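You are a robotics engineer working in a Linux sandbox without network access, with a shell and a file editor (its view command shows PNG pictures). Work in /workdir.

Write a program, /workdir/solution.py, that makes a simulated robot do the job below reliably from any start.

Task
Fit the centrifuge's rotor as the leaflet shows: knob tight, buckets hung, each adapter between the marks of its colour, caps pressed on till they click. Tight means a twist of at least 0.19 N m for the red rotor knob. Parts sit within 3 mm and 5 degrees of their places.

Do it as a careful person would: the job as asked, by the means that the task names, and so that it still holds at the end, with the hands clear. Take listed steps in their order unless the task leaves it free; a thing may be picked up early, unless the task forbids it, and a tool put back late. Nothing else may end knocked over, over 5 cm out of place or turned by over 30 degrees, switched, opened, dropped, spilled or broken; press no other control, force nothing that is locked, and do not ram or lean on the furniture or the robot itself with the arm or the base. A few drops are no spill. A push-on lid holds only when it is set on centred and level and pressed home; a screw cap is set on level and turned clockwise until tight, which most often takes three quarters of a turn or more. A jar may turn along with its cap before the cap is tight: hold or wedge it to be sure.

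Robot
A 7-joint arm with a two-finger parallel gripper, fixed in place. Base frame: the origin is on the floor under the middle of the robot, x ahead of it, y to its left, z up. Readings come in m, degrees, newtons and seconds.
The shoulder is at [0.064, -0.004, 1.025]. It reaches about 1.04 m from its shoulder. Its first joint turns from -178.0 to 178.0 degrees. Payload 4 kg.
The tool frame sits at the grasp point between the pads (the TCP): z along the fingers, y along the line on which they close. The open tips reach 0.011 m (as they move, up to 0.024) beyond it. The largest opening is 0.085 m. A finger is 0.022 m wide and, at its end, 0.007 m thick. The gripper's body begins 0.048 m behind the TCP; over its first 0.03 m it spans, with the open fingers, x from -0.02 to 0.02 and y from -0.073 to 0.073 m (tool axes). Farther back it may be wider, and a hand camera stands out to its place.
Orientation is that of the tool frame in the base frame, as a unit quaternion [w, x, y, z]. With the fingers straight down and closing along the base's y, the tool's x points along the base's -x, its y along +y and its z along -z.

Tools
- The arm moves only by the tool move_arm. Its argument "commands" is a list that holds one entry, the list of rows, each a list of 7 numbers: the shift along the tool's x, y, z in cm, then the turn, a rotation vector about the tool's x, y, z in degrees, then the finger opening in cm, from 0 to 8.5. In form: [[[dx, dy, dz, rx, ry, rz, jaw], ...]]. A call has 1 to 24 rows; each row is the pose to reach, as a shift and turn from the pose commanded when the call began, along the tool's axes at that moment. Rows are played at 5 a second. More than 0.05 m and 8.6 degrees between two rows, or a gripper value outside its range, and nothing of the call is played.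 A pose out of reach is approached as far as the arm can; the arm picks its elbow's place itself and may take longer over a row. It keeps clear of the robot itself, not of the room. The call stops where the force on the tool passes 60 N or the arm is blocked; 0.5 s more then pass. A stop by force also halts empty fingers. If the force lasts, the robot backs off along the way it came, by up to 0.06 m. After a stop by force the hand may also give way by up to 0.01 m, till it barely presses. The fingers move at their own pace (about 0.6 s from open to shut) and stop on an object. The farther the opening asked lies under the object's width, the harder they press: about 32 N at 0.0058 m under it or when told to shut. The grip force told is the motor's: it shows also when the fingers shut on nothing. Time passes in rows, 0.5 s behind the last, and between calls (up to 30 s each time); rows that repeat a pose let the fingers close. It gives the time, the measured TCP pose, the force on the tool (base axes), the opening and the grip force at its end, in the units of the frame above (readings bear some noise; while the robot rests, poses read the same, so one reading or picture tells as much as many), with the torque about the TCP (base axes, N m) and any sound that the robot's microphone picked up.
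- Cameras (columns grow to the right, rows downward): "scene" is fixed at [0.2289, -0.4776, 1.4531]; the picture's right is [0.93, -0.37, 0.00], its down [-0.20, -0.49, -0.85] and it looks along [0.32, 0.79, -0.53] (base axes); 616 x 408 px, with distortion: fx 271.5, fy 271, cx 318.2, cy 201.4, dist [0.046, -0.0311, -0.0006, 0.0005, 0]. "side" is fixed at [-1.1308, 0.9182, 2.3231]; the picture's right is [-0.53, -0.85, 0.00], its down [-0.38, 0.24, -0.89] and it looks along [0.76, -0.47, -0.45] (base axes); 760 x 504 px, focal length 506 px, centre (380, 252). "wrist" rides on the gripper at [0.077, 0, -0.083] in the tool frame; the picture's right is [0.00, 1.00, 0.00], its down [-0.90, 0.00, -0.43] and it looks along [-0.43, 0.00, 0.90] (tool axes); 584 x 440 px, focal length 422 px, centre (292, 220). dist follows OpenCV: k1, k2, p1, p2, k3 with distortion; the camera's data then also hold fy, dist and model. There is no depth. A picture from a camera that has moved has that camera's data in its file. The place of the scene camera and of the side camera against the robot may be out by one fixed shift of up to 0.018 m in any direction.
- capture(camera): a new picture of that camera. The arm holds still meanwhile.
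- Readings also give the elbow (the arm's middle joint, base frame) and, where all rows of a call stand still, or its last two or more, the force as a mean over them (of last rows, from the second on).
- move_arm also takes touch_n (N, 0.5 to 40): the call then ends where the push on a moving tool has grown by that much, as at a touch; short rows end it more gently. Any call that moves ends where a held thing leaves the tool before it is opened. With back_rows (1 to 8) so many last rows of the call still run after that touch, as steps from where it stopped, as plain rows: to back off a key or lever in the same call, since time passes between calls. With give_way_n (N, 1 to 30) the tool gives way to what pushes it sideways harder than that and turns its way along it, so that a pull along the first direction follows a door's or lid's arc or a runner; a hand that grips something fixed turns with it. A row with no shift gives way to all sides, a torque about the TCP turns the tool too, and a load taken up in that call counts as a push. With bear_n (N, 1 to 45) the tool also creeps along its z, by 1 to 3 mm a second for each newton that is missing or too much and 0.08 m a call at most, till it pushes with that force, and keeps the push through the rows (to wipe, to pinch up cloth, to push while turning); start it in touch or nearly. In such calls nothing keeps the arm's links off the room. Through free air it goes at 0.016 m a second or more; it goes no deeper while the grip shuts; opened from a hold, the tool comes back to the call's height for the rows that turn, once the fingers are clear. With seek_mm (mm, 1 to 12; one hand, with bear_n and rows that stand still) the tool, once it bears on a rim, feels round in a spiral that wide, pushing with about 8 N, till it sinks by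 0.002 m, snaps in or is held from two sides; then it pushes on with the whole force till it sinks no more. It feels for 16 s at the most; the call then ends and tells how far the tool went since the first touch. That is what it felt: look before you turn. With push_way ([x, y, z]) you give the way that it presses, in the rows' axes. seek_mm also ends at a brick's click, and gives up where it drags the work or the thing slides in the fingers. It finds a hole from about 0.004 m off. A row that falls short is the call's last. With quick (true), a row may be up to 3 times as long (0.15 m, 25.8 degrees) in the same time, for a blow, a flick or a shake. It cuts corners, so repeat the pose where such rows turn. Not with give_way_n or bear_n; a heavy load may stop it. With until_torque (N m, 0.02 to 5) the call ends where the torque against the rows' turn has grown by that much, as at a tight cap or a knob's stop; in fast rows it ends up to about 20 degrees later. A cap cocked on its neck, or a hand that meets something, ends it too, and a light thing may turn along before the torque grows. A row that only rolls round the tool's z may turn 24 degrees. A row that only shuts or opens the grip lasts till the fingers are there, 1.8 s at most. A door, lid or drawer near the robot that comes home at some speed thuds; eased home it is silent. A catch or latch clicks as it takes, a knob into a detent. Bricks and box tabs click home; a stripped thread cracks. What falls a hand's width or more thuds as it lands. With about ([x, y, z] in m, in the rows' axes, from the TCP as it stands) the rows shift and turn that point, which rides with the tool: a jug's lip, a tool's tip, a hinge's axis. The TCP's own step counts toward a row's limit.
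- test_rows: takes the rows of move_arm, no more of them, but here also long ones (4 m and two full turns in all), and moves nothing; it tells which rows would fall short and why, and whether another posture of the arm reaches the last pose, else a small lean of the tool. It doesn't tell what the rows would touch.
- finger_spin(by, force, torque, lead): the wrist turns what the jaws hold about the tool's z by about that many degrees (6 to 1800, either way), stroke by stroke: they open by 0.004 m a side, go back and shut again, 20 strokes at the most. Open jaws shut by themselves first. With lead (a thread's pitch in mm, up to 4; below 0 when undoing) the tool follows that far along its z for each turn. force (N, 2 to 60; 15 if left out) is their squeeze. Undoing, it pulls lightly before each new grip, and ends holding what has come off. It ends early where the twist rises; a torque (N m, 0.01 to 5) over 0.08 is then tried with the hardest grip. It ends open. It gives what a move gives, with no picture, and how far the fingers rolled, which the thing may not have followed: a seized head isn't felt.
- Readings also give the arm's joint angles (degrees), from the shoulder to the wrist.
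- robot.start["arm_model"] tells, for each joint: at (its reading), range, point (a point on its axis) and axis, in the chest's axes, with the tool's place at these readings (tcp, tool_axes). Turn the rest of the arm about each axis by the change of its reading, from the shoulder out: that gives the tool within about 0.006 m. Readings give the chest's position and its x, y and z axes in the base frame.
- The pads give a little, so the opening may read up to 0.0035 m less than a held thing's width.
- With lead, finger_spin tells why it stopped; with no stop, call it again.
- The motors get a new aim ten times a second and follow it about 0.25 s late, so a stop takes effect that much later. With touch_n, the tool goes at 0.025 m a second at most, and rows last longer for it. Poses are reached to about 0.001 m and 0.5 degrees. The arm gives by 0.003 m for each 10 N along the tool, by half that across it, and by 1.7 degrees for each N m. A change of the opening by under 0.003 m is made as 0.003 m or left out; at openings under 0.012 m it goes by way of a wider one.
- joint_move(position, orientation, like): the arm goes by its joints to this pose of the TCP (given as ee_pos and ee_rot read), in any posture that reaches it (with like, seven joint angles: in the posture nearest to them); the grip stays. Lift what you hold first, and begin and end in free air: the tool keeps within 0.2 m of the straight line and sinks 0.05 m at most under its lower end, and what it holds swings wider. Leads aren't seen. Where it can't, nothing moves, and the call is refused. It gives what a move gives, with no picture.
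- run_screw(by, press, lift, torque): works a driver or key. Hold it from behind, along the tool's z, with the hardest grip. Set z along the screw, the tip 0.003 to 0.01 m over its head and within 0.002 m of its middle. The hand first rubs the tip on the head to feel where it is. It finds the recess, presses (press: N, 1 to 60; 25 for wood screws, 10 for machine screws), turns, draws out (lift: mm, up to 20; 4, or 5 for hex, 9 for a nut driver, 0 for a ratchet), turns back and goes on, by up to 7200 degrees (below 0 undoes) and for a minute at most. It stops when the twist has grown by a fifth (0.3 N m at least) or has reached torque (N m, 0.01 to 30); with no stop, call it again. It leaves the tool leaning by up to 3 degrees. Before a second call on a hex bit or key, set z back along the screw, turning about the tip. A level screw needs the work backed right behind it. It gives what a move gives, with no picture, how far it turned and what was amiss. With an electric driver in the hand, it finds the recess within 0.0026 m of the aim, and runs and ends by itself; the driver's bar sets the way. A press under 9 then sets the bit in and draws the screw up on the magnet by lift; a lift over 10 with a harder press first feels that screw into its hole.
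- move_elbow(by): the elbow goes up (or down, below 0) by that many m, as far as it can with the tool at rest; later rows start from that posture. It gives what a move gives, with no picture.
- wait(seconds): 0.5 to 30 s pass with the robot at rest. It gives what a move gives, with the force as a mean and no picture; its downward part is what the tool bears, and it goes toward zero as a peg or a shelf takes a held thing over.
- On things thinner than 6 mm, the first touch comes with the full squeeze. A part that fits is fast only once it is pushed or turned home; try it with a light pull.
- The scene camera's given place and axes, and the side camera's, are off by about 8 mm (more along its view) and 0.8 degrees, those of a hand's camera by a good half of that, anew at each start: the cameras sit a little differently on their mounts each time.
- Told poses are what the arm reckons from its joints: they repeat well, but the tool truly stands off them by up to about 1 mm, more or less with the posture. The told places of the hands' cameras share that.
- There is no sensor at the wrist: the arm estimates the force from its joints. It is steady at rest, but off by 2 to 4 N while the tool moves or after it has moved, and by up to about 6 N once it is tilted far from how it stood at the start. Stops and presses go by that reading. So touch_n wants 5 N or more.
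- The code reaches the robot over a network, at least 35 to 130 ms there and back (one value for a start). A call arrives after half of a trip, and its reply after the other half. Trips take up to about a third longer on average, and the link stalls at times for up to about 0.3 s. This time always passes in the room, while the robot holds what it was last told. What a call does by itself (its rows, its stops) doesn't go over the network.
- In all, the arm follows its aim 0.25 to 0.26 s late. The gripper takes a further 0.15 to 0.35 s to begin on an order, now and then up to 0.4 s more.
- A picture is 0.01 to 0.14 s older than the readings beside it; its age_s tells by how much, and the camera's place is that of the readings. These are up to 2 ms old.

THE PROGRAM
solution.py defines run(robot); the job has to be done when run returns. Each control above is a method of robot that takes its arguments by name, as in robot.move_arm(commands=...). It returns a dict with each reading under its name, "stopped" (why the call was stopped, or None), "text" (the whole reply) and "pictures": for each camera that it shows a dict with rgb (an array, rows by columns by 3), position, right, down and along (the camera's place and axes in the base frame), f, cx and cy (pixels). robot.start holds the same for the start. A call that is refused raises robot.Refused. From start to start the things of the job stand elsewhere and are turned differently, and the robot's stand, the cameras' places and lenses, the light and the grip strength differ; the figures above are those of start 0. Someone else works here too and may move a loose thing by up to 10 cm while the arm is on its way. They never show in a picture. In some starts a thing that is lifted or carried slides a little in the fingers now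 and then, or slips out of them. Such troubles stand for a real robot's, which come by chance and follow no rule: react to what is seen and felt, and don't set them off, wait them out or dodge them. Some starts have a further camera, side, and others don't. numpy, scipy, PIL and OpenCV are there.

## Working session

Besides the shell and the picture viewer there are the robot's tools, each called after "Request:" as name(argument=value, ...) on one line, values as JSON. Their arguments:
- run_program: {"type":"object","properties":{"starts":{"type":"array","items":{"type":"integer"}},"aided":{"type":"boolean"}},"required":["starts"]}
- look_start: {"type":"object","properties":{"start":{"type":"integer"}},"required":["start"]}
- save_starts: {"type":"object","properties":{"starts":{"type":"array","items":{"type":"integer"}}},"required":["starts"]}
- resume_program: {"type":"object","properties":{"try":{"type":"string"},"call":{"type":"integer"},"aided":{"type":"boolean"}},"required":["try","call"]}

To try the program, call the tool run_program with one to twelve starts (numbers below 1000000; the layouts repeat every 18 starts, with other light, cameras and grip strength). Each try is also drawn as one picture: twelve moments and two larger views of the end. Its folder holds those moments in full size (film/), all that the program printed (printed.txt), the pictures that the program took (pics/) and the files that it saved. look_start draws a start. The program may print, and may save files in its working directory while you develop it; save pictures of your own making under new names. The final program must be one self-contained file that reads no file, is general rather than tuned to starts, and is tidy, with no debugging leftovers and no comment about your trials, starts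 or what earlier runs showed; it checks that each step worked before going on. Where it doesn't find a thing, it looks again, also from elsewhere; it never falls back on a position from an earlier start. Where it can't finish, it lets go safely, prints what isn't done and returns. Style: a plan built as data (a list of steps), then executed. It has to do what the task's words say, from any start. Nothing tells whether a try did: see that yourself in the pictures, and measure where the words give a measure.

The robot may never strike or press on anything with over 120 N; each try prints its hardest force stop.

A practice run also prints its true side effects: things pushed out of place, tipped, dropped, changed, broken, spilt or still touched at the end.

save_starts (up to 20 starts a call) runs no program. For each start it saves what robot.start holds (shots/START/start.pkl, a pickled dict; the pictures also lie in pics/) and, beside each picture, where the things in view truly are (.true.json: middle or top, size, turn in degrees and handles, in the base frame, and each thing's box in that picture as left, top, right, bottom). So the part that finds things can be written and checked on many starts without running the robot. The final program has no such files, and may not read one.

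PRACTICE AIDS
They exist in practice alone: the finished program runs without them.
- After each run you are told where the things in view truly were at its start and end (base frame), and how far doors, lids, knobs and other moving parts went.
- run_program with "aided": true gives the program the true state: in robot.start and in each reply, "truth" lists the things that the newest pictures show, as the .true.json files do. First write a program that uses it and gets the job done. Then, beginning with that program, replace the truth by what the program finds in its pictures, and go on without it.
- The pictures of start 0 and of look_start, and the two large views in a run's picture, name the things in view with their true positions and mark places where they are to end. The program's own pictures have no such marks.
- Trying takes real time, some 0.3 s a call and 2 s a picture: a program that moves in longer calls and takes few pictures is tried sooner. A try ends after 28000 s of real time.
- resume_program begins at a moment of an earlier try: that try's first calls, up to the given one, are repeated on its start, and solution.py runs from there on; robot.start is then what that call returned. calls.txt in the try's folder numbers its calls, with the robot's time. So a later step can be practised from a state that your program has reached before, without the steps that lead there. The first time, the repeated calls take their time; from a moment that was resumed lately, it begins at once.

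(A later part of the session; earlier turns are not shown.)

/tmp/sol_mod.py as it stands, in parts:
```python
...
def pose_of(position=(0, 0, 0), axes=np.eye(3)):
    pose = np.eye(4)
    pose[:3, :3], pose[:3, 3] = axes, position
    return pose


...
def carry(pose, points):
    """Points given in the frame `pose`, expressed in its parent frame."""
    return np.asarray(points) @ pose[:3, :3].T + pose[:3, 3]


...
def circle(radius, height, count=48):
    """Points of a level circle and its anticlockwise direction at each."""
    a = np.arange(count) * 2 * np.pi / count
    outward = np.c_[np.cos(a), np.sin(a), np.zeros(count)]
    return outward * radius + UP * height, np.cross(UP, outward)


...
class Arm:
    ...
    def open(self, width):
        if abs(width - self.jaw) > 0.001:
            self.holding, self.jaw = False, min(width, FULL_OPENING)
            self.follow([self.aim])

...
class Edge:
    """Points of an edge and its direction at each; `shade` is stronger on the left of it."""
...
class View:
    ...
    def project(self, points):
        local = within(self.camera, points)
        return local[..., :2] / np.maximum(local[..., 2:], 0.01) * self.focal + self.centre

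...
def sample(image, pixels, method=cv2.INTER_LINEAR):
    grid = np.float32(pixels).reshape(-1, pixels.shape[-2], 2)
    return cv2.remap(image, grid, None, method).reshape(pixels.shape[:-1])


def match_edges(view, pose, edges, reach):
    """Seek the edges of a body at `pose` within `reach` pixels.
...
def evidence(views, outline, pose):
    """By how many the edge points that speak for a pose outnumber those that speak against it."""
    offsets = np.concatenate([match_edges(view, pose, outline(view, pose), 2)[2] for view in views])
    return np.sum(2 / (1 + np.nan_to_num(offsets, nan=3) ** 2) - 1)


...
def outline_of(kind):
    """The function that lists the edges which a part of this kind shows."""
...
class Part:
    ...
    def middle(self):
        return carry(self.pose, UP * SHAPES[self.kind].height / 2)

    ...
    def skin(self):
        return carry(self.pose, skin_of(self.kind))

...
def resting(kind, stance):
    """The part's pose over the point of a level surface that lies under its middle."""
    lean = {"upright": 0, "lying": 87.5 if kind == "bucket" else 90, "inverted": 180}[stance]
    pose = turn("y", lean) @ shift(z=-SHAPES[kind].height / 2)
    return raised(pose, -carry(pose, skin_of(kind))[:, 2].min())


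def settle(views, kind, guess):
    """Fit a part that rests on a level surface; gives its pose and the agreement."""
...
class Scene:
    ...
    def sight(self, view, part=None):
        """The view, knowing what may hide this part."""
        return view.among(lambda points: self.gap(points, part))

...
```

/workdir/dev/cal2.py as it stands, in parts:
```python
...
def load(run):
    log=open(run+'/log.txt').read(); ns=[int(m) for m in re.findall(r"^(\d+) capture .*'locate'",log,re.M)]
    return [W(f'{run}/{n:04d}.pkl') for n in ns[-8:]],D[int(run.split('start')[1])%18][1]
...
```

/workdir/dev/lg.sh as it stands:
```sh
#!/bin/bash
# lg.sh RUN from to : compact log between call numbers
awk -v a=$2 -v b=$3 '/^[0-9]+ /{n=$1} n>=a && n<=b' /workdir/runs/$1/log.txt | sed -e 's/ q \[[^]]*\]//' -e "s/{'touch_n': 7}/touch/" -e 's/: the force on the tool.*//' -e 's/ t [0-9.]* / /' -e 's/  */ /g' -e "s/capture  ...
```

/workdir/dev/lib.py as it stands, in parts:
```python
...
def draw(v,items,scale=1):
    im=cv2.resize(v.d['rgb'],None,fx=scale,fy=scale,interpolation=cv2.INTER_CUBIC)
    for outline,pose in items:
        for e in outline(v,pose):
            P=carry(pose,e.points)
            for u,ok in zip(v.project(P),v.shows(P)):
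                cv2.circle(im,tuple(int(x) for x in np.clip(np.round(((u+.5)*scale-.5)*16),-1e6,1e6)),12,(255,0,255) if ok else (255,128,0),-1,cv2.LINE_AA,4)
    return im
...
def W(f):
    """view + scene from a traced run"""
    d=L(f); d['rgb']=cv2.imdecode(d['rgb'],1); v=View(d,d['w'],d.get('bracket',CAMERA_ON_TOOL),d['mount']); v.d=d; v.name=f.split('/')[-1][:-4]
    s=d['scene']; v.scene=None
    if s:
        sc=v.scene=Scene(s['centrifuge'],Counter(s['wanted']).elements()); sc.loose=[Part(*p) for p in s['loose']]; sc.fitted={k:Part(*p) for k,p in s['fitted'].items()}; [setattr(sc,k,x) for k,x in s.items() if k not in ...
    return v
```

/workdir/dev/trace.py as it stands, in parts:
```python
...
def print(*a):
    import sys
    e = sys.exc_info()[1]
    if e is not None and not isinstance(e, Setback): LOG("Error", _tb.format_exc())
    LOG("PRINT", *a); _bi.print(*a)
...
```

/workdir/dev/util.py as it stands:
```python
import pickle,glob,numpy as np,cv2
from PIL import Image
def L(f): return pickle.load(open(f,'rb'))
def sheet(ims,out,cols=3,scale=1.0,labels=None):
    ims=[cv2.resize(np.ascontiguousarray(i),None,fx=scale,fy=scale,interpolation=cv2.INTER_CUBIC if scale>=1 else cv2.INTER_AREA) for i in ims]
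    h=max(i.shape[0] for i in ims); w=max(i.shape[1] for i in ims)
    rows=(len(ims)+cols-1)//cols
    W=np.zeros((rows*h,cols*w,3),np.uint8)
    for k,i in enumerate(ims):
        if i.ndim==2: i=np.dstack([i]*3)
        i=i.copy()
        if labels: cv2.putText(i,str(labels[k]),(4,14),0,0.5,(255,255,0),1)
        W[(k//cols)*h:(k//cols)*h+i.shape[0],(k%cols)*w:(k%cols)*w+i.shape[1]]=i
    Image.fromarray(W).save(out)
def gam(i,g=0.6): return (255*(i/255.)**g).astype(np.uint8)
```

View /workdir/v/a.png

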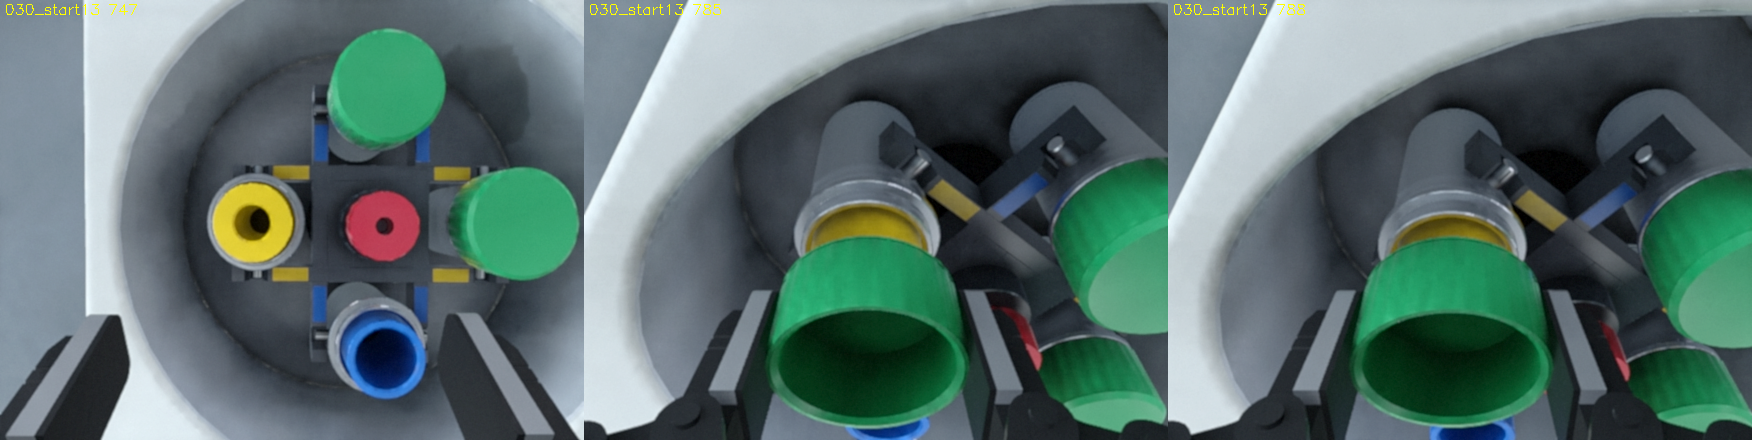

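```bash
cd /workdir && dev/lg.sh 030_start13 762 770 200;  dev/lg.sh 030_start13 1556 1566 200; python dev/show.py 030_start13 767 769 776; sed -n 110,290p src/50_parts.py
```

```text
762 wait {'seconds': 1.0} [0.641, 0.138, 0.8599] F [-0.3, 1.6, -1.6] M -0.09 w 0.0853 
PRINT set cap 3 on: DROP
763 move_arm [0.6416, 0.1377, 0.9376] F [0.1, 0.2, -2.7] M -0.05 w 0.0853 
764 joint_move [0.665, 0.0588, 1.1333] F [-1.1, 1.0, -2.3] M 0.03 w 0.0853 
765 cap
 loose cap(-142,-372) cap(-61,-195) missing {}
766 joint_move [0.6671, 0.1202, 0.9265] F [0.7, 0.0, -1.0] M 0.09 w 0.0853 
767 cap
768 joint_move [0.6455, 0.1795, 0.9263] F [-0.2, -0.2, -0.4] M 0.09 w 0.0853 
769 cap
 examine cap [(np.float64(0.99), 74), (np.float64(0.83), 66), (np.float64(0.24), -54), (np.float64(0.14), -94)]
 examined 0.99 0
STEP set cap 3 on
 grasp cap [-143. -373. 13.] merit 12.0 lean 0 twist 3 open 0.067 away [ 0. -0. 0.17]
 grasp cap [ -61. -196. 13.] merit 10.6 lean 10 twist 33 open 0.067 away [ 0. -0. 0.17]
770 joint_move [0.5778, 0.1194, 0.9383] F [-0.3, 0.4, 0.1] M 0.04 w 0.0853 
1556 wait {'seconds': 1.0} [0.3398, 0.4962, 0.9152] F [2.5, 0.5, -4.3] M -0.19 w 0.0853 
PRINT set cap 4 on: DROP
1557 move_arm [0.34, 0.4965, 0.9369] F [0.0, 0.5, -1.2] M 0.08 w 0.0853 
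1558 joint_move [0.2691, 0.5109, 1.1339] F [-0.5, 1.6, -2.8] M 0.01 w 0.0853 
1559 cap
 loose cap(7,260) cap(-142,-372) missing {}
1560 joint_move [0.2352, 0.5079, 0.9258] F [0.7, 1.5, -1.9] M 0.08 w 0.0853 
1561 cap
1562 joint_move [0.3147, 0.4782, 0.9185] F [0.1, 0.9, -1.7] M 0.1 w 0.0853 
1563 joint_move [0.3967, 0.4495, 0.9262] F [0.0, 0.9, -1.4] M 0.13 w 0.0853 
1564 cap
 examine cap [(np.float64(0.98), 46), (np.float64(0.85), 67), (np.float64(0.16), -82), (np.float64(0.2), -61)]
 examined 0.85 180
STEP set cap 4 on
 grasp cap [-143. -373. 13.] merit 12.0 lean 0 twist 3 open 0.067 away [ 0. -0. 0.17]
1565 joint_move [0.6311, -0.0668, 0.9375] F [-0.8, 1.4, -1.9] M 0.14 w 0.0853 
1566 move_arm [0.6312, -0.0669, 0.9377] F [-0.4, 1.7, -2.3] M 0.12 w 0.0672 
    kind: str
    pose: np.ndarray
    sure: bool = True       # false until a part that has turned up somewhere new was looked at closely

    @property
    def middle(self):
        return carry(self.pose, UP * SHAPES[self.kind].height / 2)

    @property
    def skin(self):
        return carry(self.pose, skin_of(self.kind))

    def gap(self, points):
        """Distance of points from this part."""
        shape, local = SHAPES[self.kind], within(self.pose, points)
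        gaps = [cylinder_gap(local, shape.radius, 0, shape.height)]
        if self.kind == "rotor":
            folded = np.concatenate([np.sort(abs(local[..., :2])), local[..., 2:]], axis=-1)
            gaps += [box_gap(folded, (ARM_INNER, -1, 0), (ARM_OUTER, ARM_END, ARM_TOP)),
                     box_gap(folded, (-1, -1, 0), (ARM_OUTER, ARM_OUTER, ARM_TOP))]
        elif self.kind == "bucket":
            gaps += [cylinder_gap(local, FLANGE_RADIUS, FLANGE_TOP - 0.0025, FLANGE_TOP),
                     cylinder_gap((local - UP * PIN_HEIGHT)[..., [0, 2, 1]], PIN_RADIUS, -PIN_END, PIN_END)]
        return np.min(gaps, axis=0)


@lru_cache
def skin_of(kind):
    """Points spread over a part's surface."""
    shape = SHAPES[kind]
    points = [circle(shape.radius, height, 20)[0] for height in np.linspace(0, shape.height, 6)]
    if kind == "rotor":
        arm = box_skin((-ARM_END, ARM_INNER, 0), (ARM_END, ARM_OUTER, ARM_TOP), 0.016)
        points += [carry(turn("z", 90 * seat), arm) for seat in range(4)]
    elif kind == "bucket":
        points += [circle(FLANGE_RADIUS, FLANGE_TOP, 20)[0], [(0, y, PIN_HEIGHT) for y in (PIN_END, -PIN_END)]]
    return np.vstack(points)


def resting(kind, stance):
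    """The part's pose over the point of a level surface that lies under its middle."""
    lean = {"upright": 0, "lying": 87.5 if kind == "bucket" else 90, "inverted": 180}[stance]
    pose = turn("y", lean) @ shift(z=-SHAPES[kind].height / 2)
    return raised(pose, -carry(pose, skin_of(kind))[:, 2].min())


def settle(views, kind, guess):
    """Fit a part that rests on a level surface; gives its pose and the agreement."""
    middle = Part(kind, guess).middle
    can_turn = kind == "rotor" or abs(guess[2, 2]) < 0.9
    pose, share = fit_pose(views, outline_of(kind), guess, leeway((4, 4, 0.8), (0, 0, 6 * can_turn)), pose_of(middle))
    pose = raised(pose, (guess - pose)[2, 3])
    if kind == "bucket" and not can_turn:
        turned, contrast = pin_direction(views, pose)
        return (turned, share) if contrast > 0.33 else (pose, share - 0.15)
    return pose, share


def propped_fits(views, part):
    """Fits of a part that may lean on something, to views from two sides."""
    outline, fits = outline_of(part.kind), []
    for lean, yaw in product((25, 60, 90, 120, 155), range(0, 360, 45)):
        middle = pose_of(part.middle) @ turn("z", yaw) @ turn("y", lean) @ turn("z", heading(part.pose[:3, 0]) - yaw)
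        guess = middle @ shift(z=-SHAPES[part.kind].height / 2)
        fits.append(fit_pose(views, outline, guess, leeway(10, 15), middle, (16, 12, 8, 5, 3, 2, 1.5)))
    return fits


def pin_direction(views, pose):
    """Turn a bucket's pose about its axis onto its bright pins; also gives how clearly they show."""
    yaws = np.arange(0.0, 360.0, 1.0)
    strips = [[(x, y, PIN_HEIGHT) for x in xs for y in (0.024, 0.026, 0.028, 0.030)]
              for xs in ((-0.002, 0, 0.002), (-0.006, -0.005, -0.004), (0.004, 0.005, 0.006))]
    local = np.einsum("aij,snj->sani", Rotation.from_euler("z", yaws[:, None], degrees=True).as_matrix(), strips)
    total, count = np.zeros(len(yaws)), np.zeros(len(yaws))
    for view in views:
        eye, points = within(pose, view.eye), carry(pose, local)
        shown = view.shows(points)
        for radius, height in ((FLANGE_RADIUS, FLANGE_TOP - 0.002), SHAPES["bucket"].profile[-1]):
            shown &= ~behind(local, eye, radius + 0.001, height)
        pin, left, right = sample(view.shades["light"], view.project(points))
        total += np.sum((np.tanh((pin - left) / 25) + np.tanh((pin - right) / 25)) / 2 * shown.all(axis=0), axis=1)
        count += np.sum(shown.all(axis=0), axis=1)
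    score = total.reshape(2, -1).sum(axis=0) / (count.reshape(2, -1).sum(axis=0) + 3)
    near = score.argmax() + np.arange(-10, 11)
    weights = np.maximum(score[near % 180] - 0.6 * score.max(), 1e-9)
    return pose @ turn("z", wrapped(np.average(near, weights=weights), 180)), score.max()


def colour_guesses(view, kind, level):
    """Poses in which a coloured part on this level would best fill the largest patch of its colour."""
    shape = SHAPES[kind]
    mask = view.mask(shape.colour) & view.free
    scale = view.focal / (view.eye[2] - level)
    stances = [resting(kind, "upright"), resting(kind, "inverted")]
    stances += [turn("z", yaw) @ resting(kind, "lying") for yaw in range(0, 360, 10)]
    _, labels, stats, _ = cv2.connectedComponentsWithStats(mask)
    area = stats[labels, cv2.CC_STAT_AREA] / (scale ** 2 * 2 * shape.radius * shape.height)
    mask[(area < 0.2) | (area > 12)] = 0
    signed = np.float32(view.free) * (2.0 * np.float32(mask) - 1)
    thickness = cv2.distanceTransform(cv2.morphologyEx(mask, cv2.MORPH_CLOSE, np.ones((9, 9))), cv2.DIST_L2, 5)
    half = int(scale * (shape.height + 2 * shape.radius))
    for _ in range(6):
        _, thickest, _, seed = cv2.minMaxLoc(thickness)
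        if thickest < 0.005 * scale:
            return
        around = cv2.getRectSubPix(signed, (2 * half + 1,) * 2, seed)
        guesses = []
        for stance in stances:
            middle = Part(kind, stance).middle
            pose = pose_of(view.on_level(seed, level + middle[2]) - middle) @ stance
            hull = cv2.convexHull(np.int32(np.round(view.project(Part(kind, pose).skin) - seed + half)))
            stencil = cv2.fillConvexPoly(np.zeros_like(around), hull, 1.0)
            _, overlap, _, best = cv2.minMaxLoc(cv2.filter2D(around, -1, stencil, borderType=cv2.BORDER_CONSTANT))
            place = view.on_level(np.add(seed, best) - half, level + middle[2]) - middle
            guesses.append((overlap, pose_of(place) @ stance))
        guesses = guesses[:2] + sorted(guesses[2:], key=lambda guess: -guess[0])[:3]
        yield [pose for _, pose in guesses]
        filled = view.project(Part(kind, max(guesses, key=lambda guess: guess[0])[1]).skin)
        cv2.fillConvexPoly(thickness, cv2.convexHull(np.int32(filled)), 0)
        cv2.circle(thickness, seed, int(thickest) + 2, 0, -1)


def rotor_guesses(view, level):
    """Poses in which the rotor's marks would fall on patches of their colours."""
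    masks = {colour: view.mask(colour) & view.free for colour in ("yellow", "blue")}
    scale = view.focal / (view.eye[2] - level)
    guesses = []
    for colour, mask in masks.items():
        for contour in cv2.findContours(mask, cv2.RETR_EXTERNAL, cv2.CHAIN_APPROX_NONE)[0]:
            if not 30e-6 < cv2.contourArea(contour) / scale ** 2 < 250e-6:
                continue
            patch = view.on_level(contour[:, 0], level + ARM_TOP)
            yaw = heading(np.linalg.svd(patch - patch.mean(axis=0))[2][0])
            guesses += [pose_of(patch.mean(axis=0)) @ turn("z", yaw + off) @ inv(mark)
                        for own, mark in mark_poses()[:4] if own == colour for off in (0, 180, -5, 5, 175, 185)]

    def hits(pose):
        return sum(sample(masks[colour], view.project((pose @ mark)[None, :3, 3]))[0] for colour, mark in mark_poses())

    yield [pose for pose in sorted(guesses, key=hits)[-3:] if hits(pose) >= 4]


def bucket_guesses(view, level):
    """Places where a standing bucket's bright ring shows, then those where a lying one's bright side does."""
    top, rest = SHAPES["bucket"].mouth[1], resting("bucket", "lying")
    reach, white = min(0.3, view.eye[2] - level - top), view.rgb.min(axis=2)
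    light, valid, places = plan_view(view, white, view.on_level(view.centre, level + top), reach, 0.001)
    ring, inside, outside = (ring_mean(light, valid, *radii) for radii in ((19.5, 22), (15, 18), (28, 32)))
    for place in peaks(1 - np.maximum(inside, outside) / (ring + 10), places, 0.25, 0.04, 6):
        yield [pose_of(place - UP * top)]
    light, valid, places = plan_view(view, white, view.on_level(view.centre, level + FLANGE_RADIUS), reach, 0.002)
    millimetres, yaws, scores = np.arange(-52, 53, 2), range(0, 180, 10), []
    for yaw in yaws:
        spots = (millimetres + 1j * millimetres[:, None]) * np.exp(-1j * np.radians(yaw))
        beyond = np.maximum(abs(spots.real) - 38, abs(spots.imag) - 21)
        inside = stencil_mean(light, valid, abs(beyond + 6) < 4)
        outside = [stencil_mean(light, valid, (abs(beyond - 5) < 4) & (side * spots.imag > 0)) for side in (1, -1)]
        scores.append(np.nan_to_num(1 - np.maximum(*outside) / (inside + 1)))
    for place in peaks(np.max(scores, axis=0) * (view.gap(places) > 0.015), places, 0.2, 0.05, 5):
        yaw = yaws[np.array(scores)[:, np.all(places == place, axis=-1)].argmax()]
        yield [pose_of(place - UP * FLANGE_RADIUS) @ turn("z", yaw + flip) @ rest for flip in (0, 180)]


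def find_parts(view, kind, level):
    """Parts of one kind that rest on this level, in plain view."""
    if SHAPES[kind].colour:
        groups = colour_guesses(view, kind, level)
    else:
        groups = (rotor_guesses if kind == "rotor" else bucket_guesses)(view, level)
    for guesses in groups:
        fits = [settle([view], kind, guess) for guess in guesses]
        if fits:
            pose, share = max(fits, key=lambda fit: evidence([view], outline_of(kind), fit[0]) + 3 * fit[0][2, 2])
            yield Part(kind, pose, sure=False), share
```

View /workdir/v/a.png

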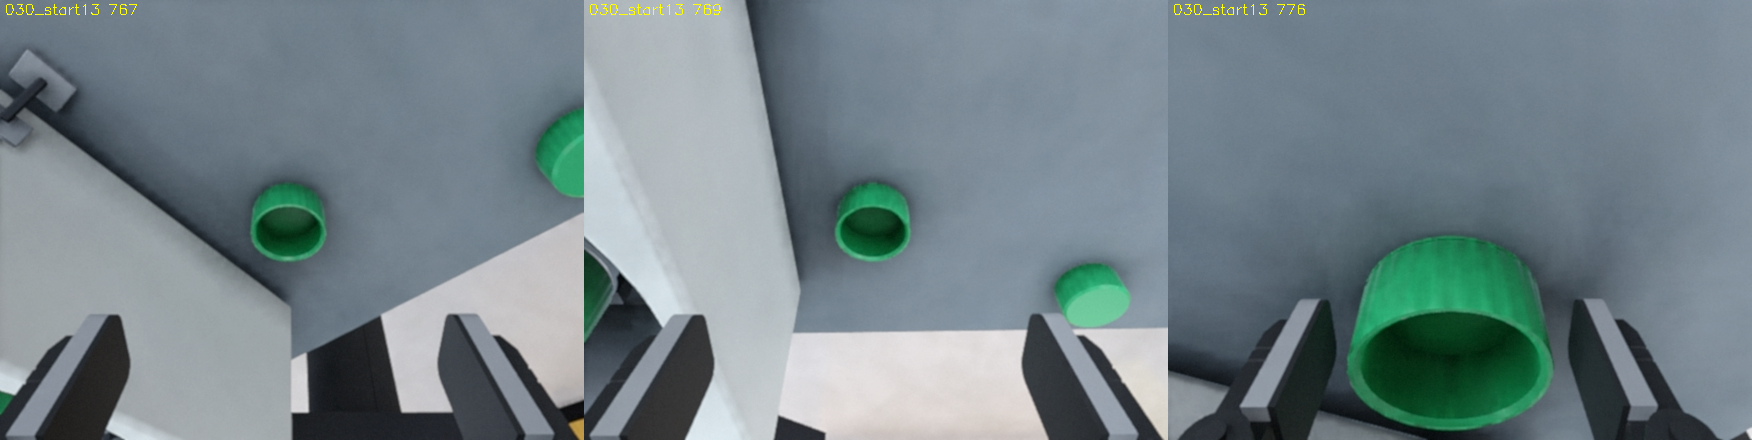

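```bash
cd /workdir && cat src/30_vision.py; cat dev/lib.py
```

```text
# ---------------------------------------------------------------- pictures and edge fitting

# colour: (weights of red, green and blue that bring it out, hue in degrees, hue tolerance, least saturation)
COLOURS = {
    "red": ((1.0, -0.7, -0.3), 352, 16, 0.45),
    "yellow": ((0.5, 0.5, -1.0), 53, 18, 0.42),
    "green": ((-0.8, 1.0, -0.2), 146, 20, 0.38),
    "blue": ((-1.0, 0.0, 1.0), 217, 16, 0.62),
}


@dataclass
class Edge:
    """Points of an edge and its direction at each; `shade` is stronger on the left of it."""
    points: np.ndarray
    along: np.ndarray
    shade: str
    faintest: float = 2.5       # the least step in the shade that counts as this edge


def told_pose(picture):
    axes = np.c_[picture["right"], picture["down"], picture["along"]]
    return pose_of(picture["position"], Rotation.from_matrix(axes).as_matrix())


class View:
    """One picture of the wrist camera, which is told to sit at `bracket` on the tool and is off that by `mount`."""

    def __init__(self, picture, opening, bracket, mount):
        self.rgb = cv2.GaussianBlur(np.asarray(picture["rgb"], np.float32), (0, 0), 0.7)
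        self.told = told_pose(picture)
        self.camera, self.tool = self.told @ mount, self.told @ inv(bracket)
        self.focal = picture["f"]
        self.centre = np.array([picture["cx"], picture["cy"]]) - 0.5
        light = self.rgb.mean(axis=2)
        self.shades = {"light": light, "dark": -light, "either": light}
        for colour, (weights, *_) in COLOURS.items():
            self.shades[colour] = self.rgb @ np.float32(weights)
        self.free, self.gap = np.zeros(self.rgb.shape[:2], np.uint8), None
        self.free[4:-4, 4:-4] = 1
        for box in finger_boxes(opening):
            self.cover(carry(self.tool, box_corners(*box)))

    def among(self, gap):
        """A copy that knows what hides what; `gap` gives the distance of points from the things around."""
        other = copy(self)
        other.free, other.gap = self.free.copy(), gap
        return other

    @property
    def eye(self):
        return self.camera[:3, 3]

    def project(self, points):
        local = within(self.camera, points)
        return local[..., :2] / np.maximum(local[..., 2:], 0.01) * self.focal + self.centre

    def on_level(self, pixels, height):
        """Where the rays through these pixels meet a level plane."""
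        flat = (np.asarray(pixels) - self.centre) / self.focal
        rays = np.concatenate([flat, np.ones_like(flat[..., :1])], axis=-1) @ self.camera[:3, :3].T
        return self.eye + rays * (height - self.eye[2]) / np.minimum(rays[..., 2:], -0.05)

    def cover(self, points, margin=2):
        """Leave out the part of the picture that a convex body hides."""
        hull = cv2.convexHull(np.round(self.project(points)).astype(np.int32))
        cv2.fillConvexPoly(self.free, hull, 0)
        cv2.polylines(self.free, [hull], True, 0, 2 * margin)

    def shows(self, points):
        shown = sample(self.free, self.project(points), cv2.INTER_NEAREST) > 0
        if self.gap and points.ndim == 2:
            shown &= in_sight(points, self.eye, self.gap)
        return shown

    def mask(self, colour):
        _, hue, tolerance, saturation = COLOURS[colour]
        h, s, v = cv2.split(cv2.cvtColor(self.rgb, cv2.COLOR_RGB2HSV))
        return ((abs(wrapped(h - hue)) < tolerance) & (s > saturation) & (s * v > 12)).astype(np.uint8)


def in_sight(points, eye, gap):
    """Which points have nothing between them and the eye."""
    rays = (eye - points) / norm(eye - points, axis=1, keepdims=True)
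    lengths = np.geomspace(0.032, norm(eye - points[0]) + 0.03, 48) - 0.03
    return gap(points + rays * lengths[:, None, None]).min(axis=0) > 0


def sample(image, pixels, method=cv2.INTER_LINEAR):
    grid = np.float32(pixels).reshape(-1, pixels.shape[-2], 2)
    return cv2.remap(image, grid, None, method).reshape(pixels.shape[:-1])


def match_edges(view, pose, edges, reach):
    """Seek the edges of a body at `pose` within `reach` pixels.

    For each edge point in view this gives the point, the pixels that it moves across its edge
    per metre along the base axes, and how far off the edge was seen (NaN if it was not).
    """
    steps = np.arange(-reach - 0.75, reach + 0.8, 0.25)
    rows = [np.zeros((0, 7))]
    for edge in edges:
        points = carry(pose, edge.points)
        shown = view.shows(points) if len(points) else []
        if not np.any(shown):
            continue
        points, along = points[shown], edge.along[shown] @ pose[:3, :3].T
        pixels = view.project(points)
        motion = (view.project(points[:, None] + 1e-5 * np.eye(3)) - pixels[:, None]) / 1e-5
        across = np.einsum("ni,nij->nj", along, motion)[:, ::-1] * [-1, 1]
        across /= norm(across, axis=1, keepdims=True) + 1e-12
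        profile = sample(view.shades[edge.shade], pixels[:, None] + across[:, None] * steps[:, None])
        drop = profile[:, :-4] - profile[:, 4:]
        if edge.shade == "either":
            drop = abs(drop)
        each, best = np.arange(len(points)), drop[:, 1:-1].argmax(axis=1) + 1
        before, peak, after = (drop[each, best + k] for k in (-1, 0, 1))
        offset = steps[best + 2] + 0.125 * (before - after) / np.minimum(before - 2 * peak + after, -1e-6)
        offset[(peak < edge.faintest) | (peak < before) | (peak < after)] = np.nan
        rows.append(np.c_[points, np.einsum("nij,nj->ni", motion, across), offset])
    rows = np.vstack(rows)
    return rows[:, :3], rows[:, 3:6], rows[:, 6]


def sensitivity(pose, points, gain):
    """Pixels of edge motion for each of the six ways of nudging `pose`."""
    return np.c_[gain @ pose[:3, :3], np.cross(points - pose[:3, 3], gain) @ pose[:3, :3]]


def robust_step(jacobian, offsets, so_far, spread, scale):
    """Least squares step that ignores stray edges and keeps the unknowns within about `spread`."""
    seen = np.isfinite(offsets)
    jacobian, offsets = jacobian[seen] * spread, offsets[seen]
    step, weights = np.zeros(len(spread)), np.ones(len(offsets))
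    for _ in range(6):
        weighted = jacobian.T * weights
        step = np.linalg.solve(weighted @ jacobian + np.eye(len(spread)), weighted @ offsets - so_far / spread)
        weights = 1 / (1 + ((offsets - jacobian @ step) / scale) ** 2)
    return step * spread


def leeway(millimetres, degrees):
    """How far a pose may be off, along and about its own three axes."""
    return np.r_[np.broadcast_to(millimetres, 3) / 1000, np.radians(np.broadcast_to(degrees, 3))] + 1e-7


def agreement(views, outline, pose):
    """The share of a body's edges that the views show where `pose` puts them."""
    shares = []
    for view in views:
        edges = outline(view, pose)
        offsets = match_edges(view, pose, edges, 2)[2]
        shares.append((np.sum(abs(offsets) < 1), max(len(offsets), 0.45 * sum(len(e.points) for e in edges))))
    return np.divide(*np.sum(shares, axis=0))


def evidence(views, outline, pose):
    """By how many the edge points that speak for a pose outnumber those that speak against it."""
    offsets = np.concatenate([match_edges(view, pose, outline(view, pose), 2)[2] for view in views])
    return np.sum(2 / (1 + np.nan_to_num(offsets, nan=3) ** 2) - 1)


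def fit_pose(views, outline, guess, spread, pivot=None, reaches=(6, 4, 2, 1.5)):
    """Fit the edges given by `outline(view, pose)` to the views; gives the pose and its agreement.

    `spread` is the leeway along and about the axes of `pivot`, by default the body's own frame.
    """
    pivot = guess if pivot is None else pivot
    total, pose = np.zeros(6), guess
    for reach in reaches:
        matches = [match_edges(view, pose, outline(view, pose), reach) for view in views]
        points, gain, offsets = (np.concatenate(column) for column in zip(*matches))
        total += robust_step(sensitivity(nudged(pivot, total), points, gain), offsets, total, spread, reach / 4)
        pose = nudged(pivot, total) @ inv(pivot) @ guess
    return pose, agreement(views, outline, pose)


def fit_mount(views, outline, guess):
    """From views of one fixed body, find how the camera truly sits on the hand, and the body's pose."""
    spread = np.concatenate([leeway(5, 0.6), leeway(20, (0, 0, 5))] + [leeway(0.3, 0.04)] * len(views))
    total = np.zeros(len(spread))
    for reach in (28, 20, 14, 10, 20, 14, 10, 7, 4, 2.5, 1.5, 1.5):
        pose, blocks, offsets = nudged(guess, total[6:12]), [], []
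        for index, view in enumerate(views):
            own = slice(12 + 6 * index, 18 + 6 * index)
            view.camera = nudged(view.told, total[:6] + total[own])
            points, gain, offset = match_edges(view, pose, outline(view, pose), reach)
            block = np.zeros((len(points), len(spread)))
            block[:, :6] = block[:, own] = -sensitivity(view.camera, points, gain)
            block[:, 6:12] = sensitivity(pose, points, gain)
            blocks.append(block)
            offsets.append(offset)
        total += robust_step(np.vstack(blocks), np.concatenate(offsets), total, spread, reach / 4)
    return nudged(np.eye(4), total[:6]), nudged(guess, total[6:12])


def plan_view(view, image, middle, half, cell):
    """The image redrawn from above on the level of `middle`; also where it is valid, and each cell's place."""
    ticks = np.arange(-half, half + cell / 2, cell)
    places = middle + np.stack([*np.meshgrid(ticks, ticks), np.zeros((len(ticks),) * 2)], axis=-1)
    pixels = view.project(places)
    return sample(image, pixels), np.float32(sample(view.free, pixels, cv2.INTER_NEAREST)), places


def stencil_mean(image, valid, stencil):
    """Mean of the image over a stencil laid around each cell; NaN where most of the stencil is out of view."""
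    total, count = (cv2.filter2D(layer, -1, np.float32(stencil / stencil.sum()), borderType=cv2.BORDER_CONSTANT)
                    for layer in (image * valid, valid))
    return np.where(count > 0.5, total / np.maximum(count, 0.5), np.nan)


def ring_mean(image, valid, inner, outer):
    ticks = np.arange(-int(outer), int(outer) + 1)
    radius = np.hypot(*np.meshgrid(ticks, ticks))
    return stencil_mean(image, valid, (radius >= inner) & (radius <= outer))


def peaks(score, places, least, apart, most):
    """The places of the highest scores, no two of them nearer than `apart`."""
    score = np.nan_to_num(score, nan=-np.inf)
    for _ in range(most):
        best = np.unravel_index(score.argmax(), score.shape)
        if score[best] < least:
            return
        yield places[best]
        score[norm(places - places[best], axis=-1) < apart] = -np.inf


import glob,sys
sys.path.insert(0,'/workdir/dev')
from util import *
SRC='def LOG(*a): pass\ndef vec(a): pass\n'+''.join(open(f).read() for f in sorted(glob.glob('/workdir/src/*.py')))
open('/tmp/sol_mod.py','w').write(SRC)
sys.path.insert(0,'/tmp'); sys.dont_write_bytecode=True
import sol_mod
from sol_mod import *
np.set_printoptions(precision=4,suppress=True,linewidth=170)
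def V(f,mount=np.eye(4)):
    d=L(f); v=View(d,d['w'],CAMERA_ON_TOOL,mount); v.d=d; v.name=f.split('/')[-1]; return v
def draw(v,items,scale=1):
    im=cv2.resize(v.d['rgb'],None,fx=scale,fy=scale,interpolation=cv2.INTER_CUBIC)
    for outline,pose in items:
        for e in outline(v,pose):
            P=carry(pose,e.points)
            for u,ok in zip(v.project(P),v.shows(P)):
                cv2.circle(im,tuple(int(x) for x in np.clip(np.round(((u+.5)*scale-.5)*16),-1e6,1e6)),12,(255,0,255) if ok else (255,128,0),-1,cv2.LINE_AA,4)
    return im
def vec(T): return np.r_[T[:3,3]*1000,np.degrees(Rotation.from_matrix(T[:3,:3]).as_rotvec())].round(2)
KIND={'rotor':'rotor','rotor bucket':'bucket','green bucket cap':'cap','blue tube adapter':'blue adapter','yellow tube adapter':'yellow adapter','red rotor knob':'knob'}
def W(f):
    """view + scene from a traced run"""
    d=L(f); d['rgb']=cv2.imdecode(d['rgb'],1); v=View(d,d['w'],d.get('bracket',CAMERA_ON_TOOL),d['mount']); v.d=d; v.name=f.split('/')[-1][:-4]
    s=d['scene']; v.scene=None
    if s:
        sc=v.scene=Scene(s['centrifuge'],Counter(s['wanted']).elements()); sc.loose=[Part(*p) for p in s['loose']]; sc.fitted={k:Part(*p) for k,p in s['fitted'].items()}; [setattr(sc,k,x) for k,x in s.items() if k not in('centrifuge','wanted','loose','fitted')]
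    return v
```

```bash
cd /workdir && cat > /tmp/t1.py <<'E'
import sys; sys.path.insert(0,'/workdir/dev')
from lib import *
ims=[]
for n in (767,769,772,774,776):
    v=W(f'/workdir/runs/030_start13/{n:04d}.pkl')
    p=min(v.scene.loose,key=lambda p:norm(p.middle-v.tool[:3,3]))
    spot=pose_of(np.r_[p.middle[:2],p.skin[:,2].min()])
    pose,share=settle([v],'cap',spot@resting('cap','inverted'))
    print(n,share,evidence([v],outline_of('cap'),pose), evidence([v],outline_of('cap'),settle([v],'cap',spot)[0]))
    rs=np.arange(17,27,.5)
    print(rs); 
    for sh in('green','light'): print(np.array([np.median(sample(v.shades[sh],v.project(carry(pose,circle(r/1000,0,48)[0])))) for r in rs]).round())
    print(match_edges(v,pose,outline_of('cap')(v,pose)[1:],2)[2].round(1))
    im=draw(v,[(outline_of('cap'),pose)],3); c=(v.project(p.middle[None])[0]*3).astype(int); h=380 if n==776 else 250
    ims.append(cv2.resize(cv2.getRectSubPix(im,(2*h,2*h),tuple(map(float,c))),(500,500)))
sheet(ims[::2],'/workdir/v/a.png',3,1.0,['']*3)
E
OMP_NUM_THREADS=1 python /tmp/t1.py
```

```text
767 0.8068181818181818 47.87723019567034 47.6331430580737
[17.  17.5 18.  18.5 19.  19.5 20.  20.5 21.  21.5 22.  22.5 23.  23.5 24.  24.5 25.  25.5 26.  26.5]
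[36. 36. 37. 39. 40. 42. 46. 50. 56. 62. 69. 73. 74. 72. 69. 65. 55. 42. 30. 20.]
[30. 30. 31. 32. 33. 35. 35. 38. 40. 44. 49. 59. 66. 72. 79. 82. 82. 79. 73. 69.]
[ nan  nan  nan  nan  2.1  1.6  1.1  1.1  0.2 -0.4 -1.2 -1.5 -1.9 -1.5 -1.1 -1.5 -0.5  0.7  1.4  1.3  1.7  2.   1.8  nan]
769 0.8295454545454546 35.41040762891636 55.616364912607345
[17.  17.5 18.  18.5 19.  19.5 20.  20.5 21.  21.5 22.  22.5 23.  23.5 24.  24.5 25.  25.5 26.  26.5]
[41. 41. 40. 41. 41. 43. 46. 50. 56. 63. 71. 77. 80. 78. 77. 73. 59. 44. 30. 20.]
[30. 30. 30. 30. 30. 30. 31. 31. 33. 41. 51. 63. 73. 82. 88. 91. 92. 91. 89. 87.]
[ nan  nan  1.9  1.   1.  -0.  -0.7 -0.6 -2.  -1.2 -1.4 -1.  -0.9 -0.7  0.3  1.3  1.5  1.9  nan  nan  nan  2.1  nan  nan]
772 0.8522727272727273 53.834762330024645 34.25498784546849
[17.  17.5 18.  18.5 19.  19.5 20.  20.5 21.  21.5 22.  22.5 23.  23.5 24.  24.5 25.  25.5 26.  26.5]
[28. 28. 29. 32. 36. 40. 43. 47. 51. 57. 65. 71. 77. 79. 82. 78. 69. 53. 37. 23.]
[27. 28. 29. 30. 29. 30. 31. 31. 33. 36. 44. 55. 63. 74. 83. 89. 87. 80. 69. 62.]
[ 1.3  1.7  1.6  1.9  1.3  1.2  0.8  0.4  1.8  1.   0.2 -0.2 -0.7 -0.4 -0.3 -0.2 -0.1  0.   1.2  1.   1.   1.7  1.1  nan]
774 0.7727272727272727 42.46921604626601 -15.251614474258808
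[17.  17.5 18.  18.5 19.  19.5 20.  20.5 21.  21.5 22.  22.5 23.  23.5 24.  24.5 25.  25.5 26.  26.5]
[36. 36. 37. 37. 38. 40. 43. 48. 53. 60. 67. 73. 76. 82. 88. 84. 74. 51. 30. 16.]
[28. 28. 28. 28. 28. 29. 30. 32. 38. 43. 52. 62. 63. 77. 87. 89. 90. 81. 71. 68.]
[ nan  nan  nan  nan  nan  nan  nan  nan  nan  1.6 -0.5 -1.  -1.8 -1.9 -1.7 -1.8 -1.2 -0.5  0.3  0.5  2.   2.1  nan  nan]
776 0.7045454545454546 31.70131644085837 -20.514581638631274
[17.  17.5 18.  18.5 19.  19.5 20.  20.5 21.  21.5 22.  22.5 23.  23.5 24.  24.5 25.  25.5 26.  26.5]
[40. 41. 41. 41. 41. 44. 46. 50. 56. 63. 66. 67. 69. 73. 78. 74. 59. 37. 20. 10.]
[22. 22. 23. 23. 24. 25. 26. 31. 39. 48. 56. 58. 59. 63. 72. 76. 72. 61. 63. 60.]
[ nan  nan  nan  nan  nan  nan  nan  nan  nan  nan -1.5  nan  nan  nan  nan  nan  nan  nan  0.   1.6  nan  nan  nan  nan]
```

View /workdir/v/a.png

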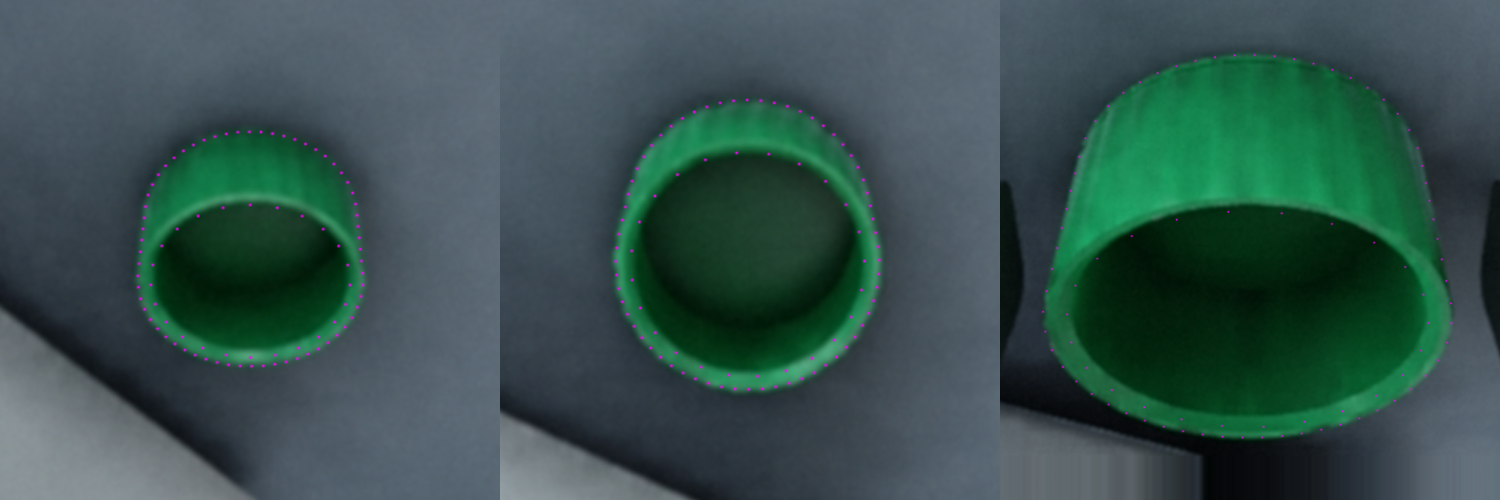

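```bash
cd /workdir && grep -l "cap([-0-9]*,[-0-9]* t180)" runs/*/log.txt; grep -c "examine cap" runs/*/log.txt | grep -v ":0"; grep "examine cap" runs/*/log.txt | sed 's/np.float64//g' | cut -c1-140; python - <<'E'
import pickle
d=pickle.load(open('/workdir/runs/030_start13/0769.pkl','rb'))
print([t for t in d['truth'] if 'cap' in str(t)][:3])
E
```

```text
runs/019_start20/log.txt
runs/019_start27/log.txt
runs/022_start37/log.txt
runs/022_start39/log.txt
runs/026_start70/log.txt
runs/028_start97/log.txt
runs/030_start13/log.txt
runs/030_start16/log.txt
runs/018_start11/log.txt:1
runs/019_start20/log.txt:1
runs/019_start27/log.txt:2
runs/020_start23/log.txt:1
runs/021_start32/log.txt:2
runs/022_start37/log.txt:3
runs/022_start39/log.txt:1
runs/023_start49/log.txt:1
runs/023_start51/log.txt:1
runs/024_start58/log.txt:1
runs/024_start61/log.txt:1
runs/026_start66/log.txt:1
runs/026_start70/log.txt:3
runs/026_start76/log.txt:1
runs/027_start88/log.txt:1
runs/028_start92/log.txt:1
runs/028_start97/log.txt:1
runs/030_start13/log.txt:5
runs/030_start16/log.txt:5
runs/030_start9/log.txt:1
runs/018_start11/log.txt:   examine cap [((0.97), 100), ((0.74), 68), ((0.2), -61), ((0.2), -60)]
runs/019_start20/log.txt:   examine cap [((0.77), 68), ((0.89), 121), ((0.24), -44), ((0.19), -71)]
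runs/019_start27/log.txt:   examine cap [((0.91), 76), ((0.93), 113), ((0.2), -56), ((0.13), -71)]
runs/019_start27/log.txt:   examine cap [((0.98), 92), ((0.93), 125), ((0.17), -56), ((0.22), -51)]
runs/020_start23/log.txt:   examine cap [((0.74), 50), ((0.52), 5), ((0.2), -71), ((0.23), -55)]
runs/021_start32/log.txt:   examine cap [((0.97), 111), ((0.72), 59), ((0.21), -58), ((0.21), -56)]
runs/021_start32/log.txt:   examine cap [((0.92), 85), ((0.66), 42), ((0.17), -67), ((0.17), -65)]
runs/022_start37/log.txt:   examine cap [((0.94), 99), ((0.71), 8), ((0.2), -64), ((0.27), -42)]
runs/022_start37/log.txt:   examine cap [((0.99), 76), ((0.85), 94), ((0.26), -46), ((0.2), -80)]
runs/022_start37/log.txt:   examine cap [((0.97), 81), ((0.74), 15), ((0.24), -71), ((0.22), -56)]
runs/022_start39/log.txt:   examine cap [((0.97), 5), ((0.92), 104), ((0.23), -50), ((0.18), -68)]
runs/023_start49/log.txt:   examine cap [((0.91), 81), ((0.71), 44), ((0.17), -74), ((0.2), -52)]
runs/023_start51/log.txt:   examine cap [((0.98), 93), ((0.76), 52), ((0.18), -76), ((0.2), -55)]
runs/024_start58/log.txt:   examine cap [((0.99), 75), ((0.77), 36), ((0.24), -65), ((0.24), -64)]
runs/024_start61/log.txt:   examine cap [((0.98), 100), ((0.72), 23), ((0.12), -75), ((0.15), -73)]
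runs/026_start66/log.txt:   examine cap [((0.99), 108), ((0.75), 67), ((0.28), -36), ((0.29), -39)]
runs/026_start70/log.txt:   examine cap [((0.98), 50), ((0.98), 130), ((0.2), -56), ((0.22), -54)]
runs/026_start70/log.txt:   examine cap [((0.99), 85), ((0.78), 70), ((0.2), -58), ((0.19), -63)]
runs/026_start70/log.txt:   examine cap [((0.99), 113), ((0.76), 28), ((0.18), -66), ((0.26), -44)]
runs/026_start76/log.txt:   examine cap [((0.98), 92), ((0.77), 15), ((0.14), -83), ((0.17), -68)]
runs/027_start88/log.txt:   examine cap [((0.97), 88), ((0.67), 32), ((0.19), -60), ((0.2), -62)]
runs/028_start92/log.txt:   examine cap [((0.09), -82), ((0.05), -125), ((0.03), -112), ((0.03), -91)]
runs/028_start97/log.txt:   examine cap [((1.0), 7), ((0.87), 114), ((0.18), -69), ((0.16), -64)]
runs/030_start13/log.txt:   examine cap [((0.88), 56), ((0.6), -14), ((0.26), -51), ((0.23), -45)]
runs/030_start13/log.txt:   examine cap [((0.92), 24), ((0.53), -44), ((0.2), -58), ((0.2), -58)]
runs/030_start13/log.txt:   examine cap [((0.98), 97), ((0.73), 36), ((0.24), -51), ((0.23), -51)]
runs/030_start13/log.txt:   examine cap [((0.99), 74), ((0.83), 66), ((0.24), -54), ((0.14), -94)]
runs/030_start13/log.txt:   examine cap [((0.98), 46), ((0.85), 67), ((0.16), -82), ((0.2), -61)]
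runs/030_start16/log.txt:   examine cap [((0.98), 96), ((0.74), 50), ((0.23), -52), ((0.18), -60)]
runs/030_start16/log.txt:   examine cap [((0.78), 37), ((0.88), 101), ((0.23), -55), ((0.26), -57)]
runs/030_start16/log.txt:   examine cap [((0.97), 92), ((0.72), 19), ((0.23), -51), ((0.27), -47)]
runs/030_start16/log.txt:   examine cap [((0.97), 66), ((0.94), 122), ((0.23), -55), ((0.16), -62)]
runs/030_start16/log.txt:   examine cap [((0.99), 99), ((0.92), 120), ((0.19), -62), ((0.17), -66)]
runs/030_start9/log.txt:   examine cap [((0.87), 78), ((0.65), 7), ((0.2), -69), ((0.24), -50)]
[{'name': 'green bucket cap', 'centre': [0.54, 0.347, 0.874], 'size': [0.051, 0.051, 0.026], 'yaw': 26.0, 'tilt': 0, 'foot_top_z': [0.861, 0.887]}, {'name': 'green bucket cap', 'centre': [0.575, 0.12, 0.753], 'size': [0.051, 0.051, 0.026], 'yaw': -43.0, 'tilt': 180, 'foot_top_z': [0.74, 0.766]}, {'name': 'green bucket cap', 'centre': [0.63, -0.067, 0.753], 'size': [0.051, 0.051, 0.026], 'yaw': -34.0, 'tilt': 0, 'foot_top_z': [0.74, 0.766]}]
```

```bash
cd /workdir && cat > dev/capex.py <<'E'
import sys,re; sys.path.insert(0,'/workdir/dev')
from lib import *
def cases(kind):
    for f in sorted(glob.glob('/workdir/runs/0*/log.txt')):
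        if f<'/workdir/runs/019': continue
        caps=[]
        for line in open(f):
            m=re.match(r'(\d+) capture (.*)',line)
            if m: caps=(caps+[int(m[1])])[-2:] if 'examine' in m[2] else []
            if line.startswith('   examine '+kind) and caps:
                vs=[W(f[:-7]+'%04d.pkl'%n) for n in caps]
                v=vs[-1]; ps=[p for p in v.scene.loose if p.kind==kind]
                p=min(ps,key=lambda p:norm(v.project(p.middle[None])[0]-v.centre))
                yield f.split('/')[-2],caps,[v.scene.sight(x,p) for x in vs],p
if __name__=='__main__':
  for run,caps,vs,p in cases('cap'):
    spot=pose_of(np.r_[p.middle[:2],p.skin[:,2].min()])
    pose=settle(vs,'cap',settle(vs,'cap',spot@resting('cap','inverted'))[0])[0]
    ring=lambda v,r: np.median(sample(v.shades['light'],v.project(carry(pose,circle(r,0,48)[0]))))
    hs=[ring(v,.017)/ring(v,.023) for v in vs]
    out=''
    if np.mean(hs)<.75:
        best=[]
        for r in np.arange(.021,.0235,.00025):
          for h in np.arange(-.001,.0021,.0005):
            P,A=circle(r,h,24); best.append((evidence(vs,lambda *_:[Edge(P,A,'light')],pose),r*1000,h*1000))
        out=np.round(max(best),2)
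    print(run,caps,np.round(hs,2),out)
E
OMP_NUM_THREADS=1 python dev/capex.py
```

```text
019_start20 [346, 349] [0.2  0.37] [23.71 22.75  2.  ]
019_start27 [434, 436] [0.31 0.31] [32.89 22.5   1.5 ]
019_start27 [453, 455] [0.29 0.31] [38.1 22.5  1.5]
020_start23 [17, 20] [0.99 1.02] 
021_start32 [162, 164] [1.03 1.02] 
021_start32 [275, 277] [1.01 1.  ] 
022_start37 [230, 232] [1.03 1.02] 
022_start37 [657, 659] [0.36 0.39] [31.61 22.25  2.  ]
022_start37 [722, 724] [1.03 0.98] 
022_start39 [564, 566] [0.19 0.39] [30.86 22.5   1.  ]
023_start49 [349, 351] [1.07 1.02] 
023_start51 [409, 413] [1.08 1.01] 
024_start58 [343, 346] [1.06 0.99] 
024_start61 [361, 363] [1.03 1.03] 
026_start66 [410, 412] [0.99 1.01] 
026_start70 [352, 355] [0.27 0.3 ] [37.43 22.5   1.  ]
026_start70 [399, 401] [1.01 1.02] 
026_start70 [486, 488] [1.05 1.  ] 
026_start76 [427, 429] [1.01 0.97] 
027_start88 [358, 361] [1.   1.01] 
028_start92 [399, 402] [0.99 0.99] 
028_start97 [407, 409] [0.38 0.25] [37.16 22.5   1.5 ]
030_start13 [147, 149] [1.05 1.01] 
030_start13 [151, 154] [1.02 1.02] 
030_start13 [343, 345] [1.05 1.01] 
030_start13 [767, 769] [0.45 0.41] [33.82 22.25  2.  ]
030_start13 [1561, 1564] [0.36 0.27] [24.25 22.25  2.  ]
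030_start16 [259, 262] [1.02 1.  ] 
030_start16 [681, 683] [0.22 0.27] [25.53 22.5   1.  ]
030_start16 [687, 691] [1.05 0.98] 
030_start16 [737, 740] [0.29 0.26] [35.36 22.5   1.5 ]
030_start16 [782, 785] [0.26 0.24] [34.3 22.5  1.5]
030_start9 [174, 178] [1.06 1.02] 
```

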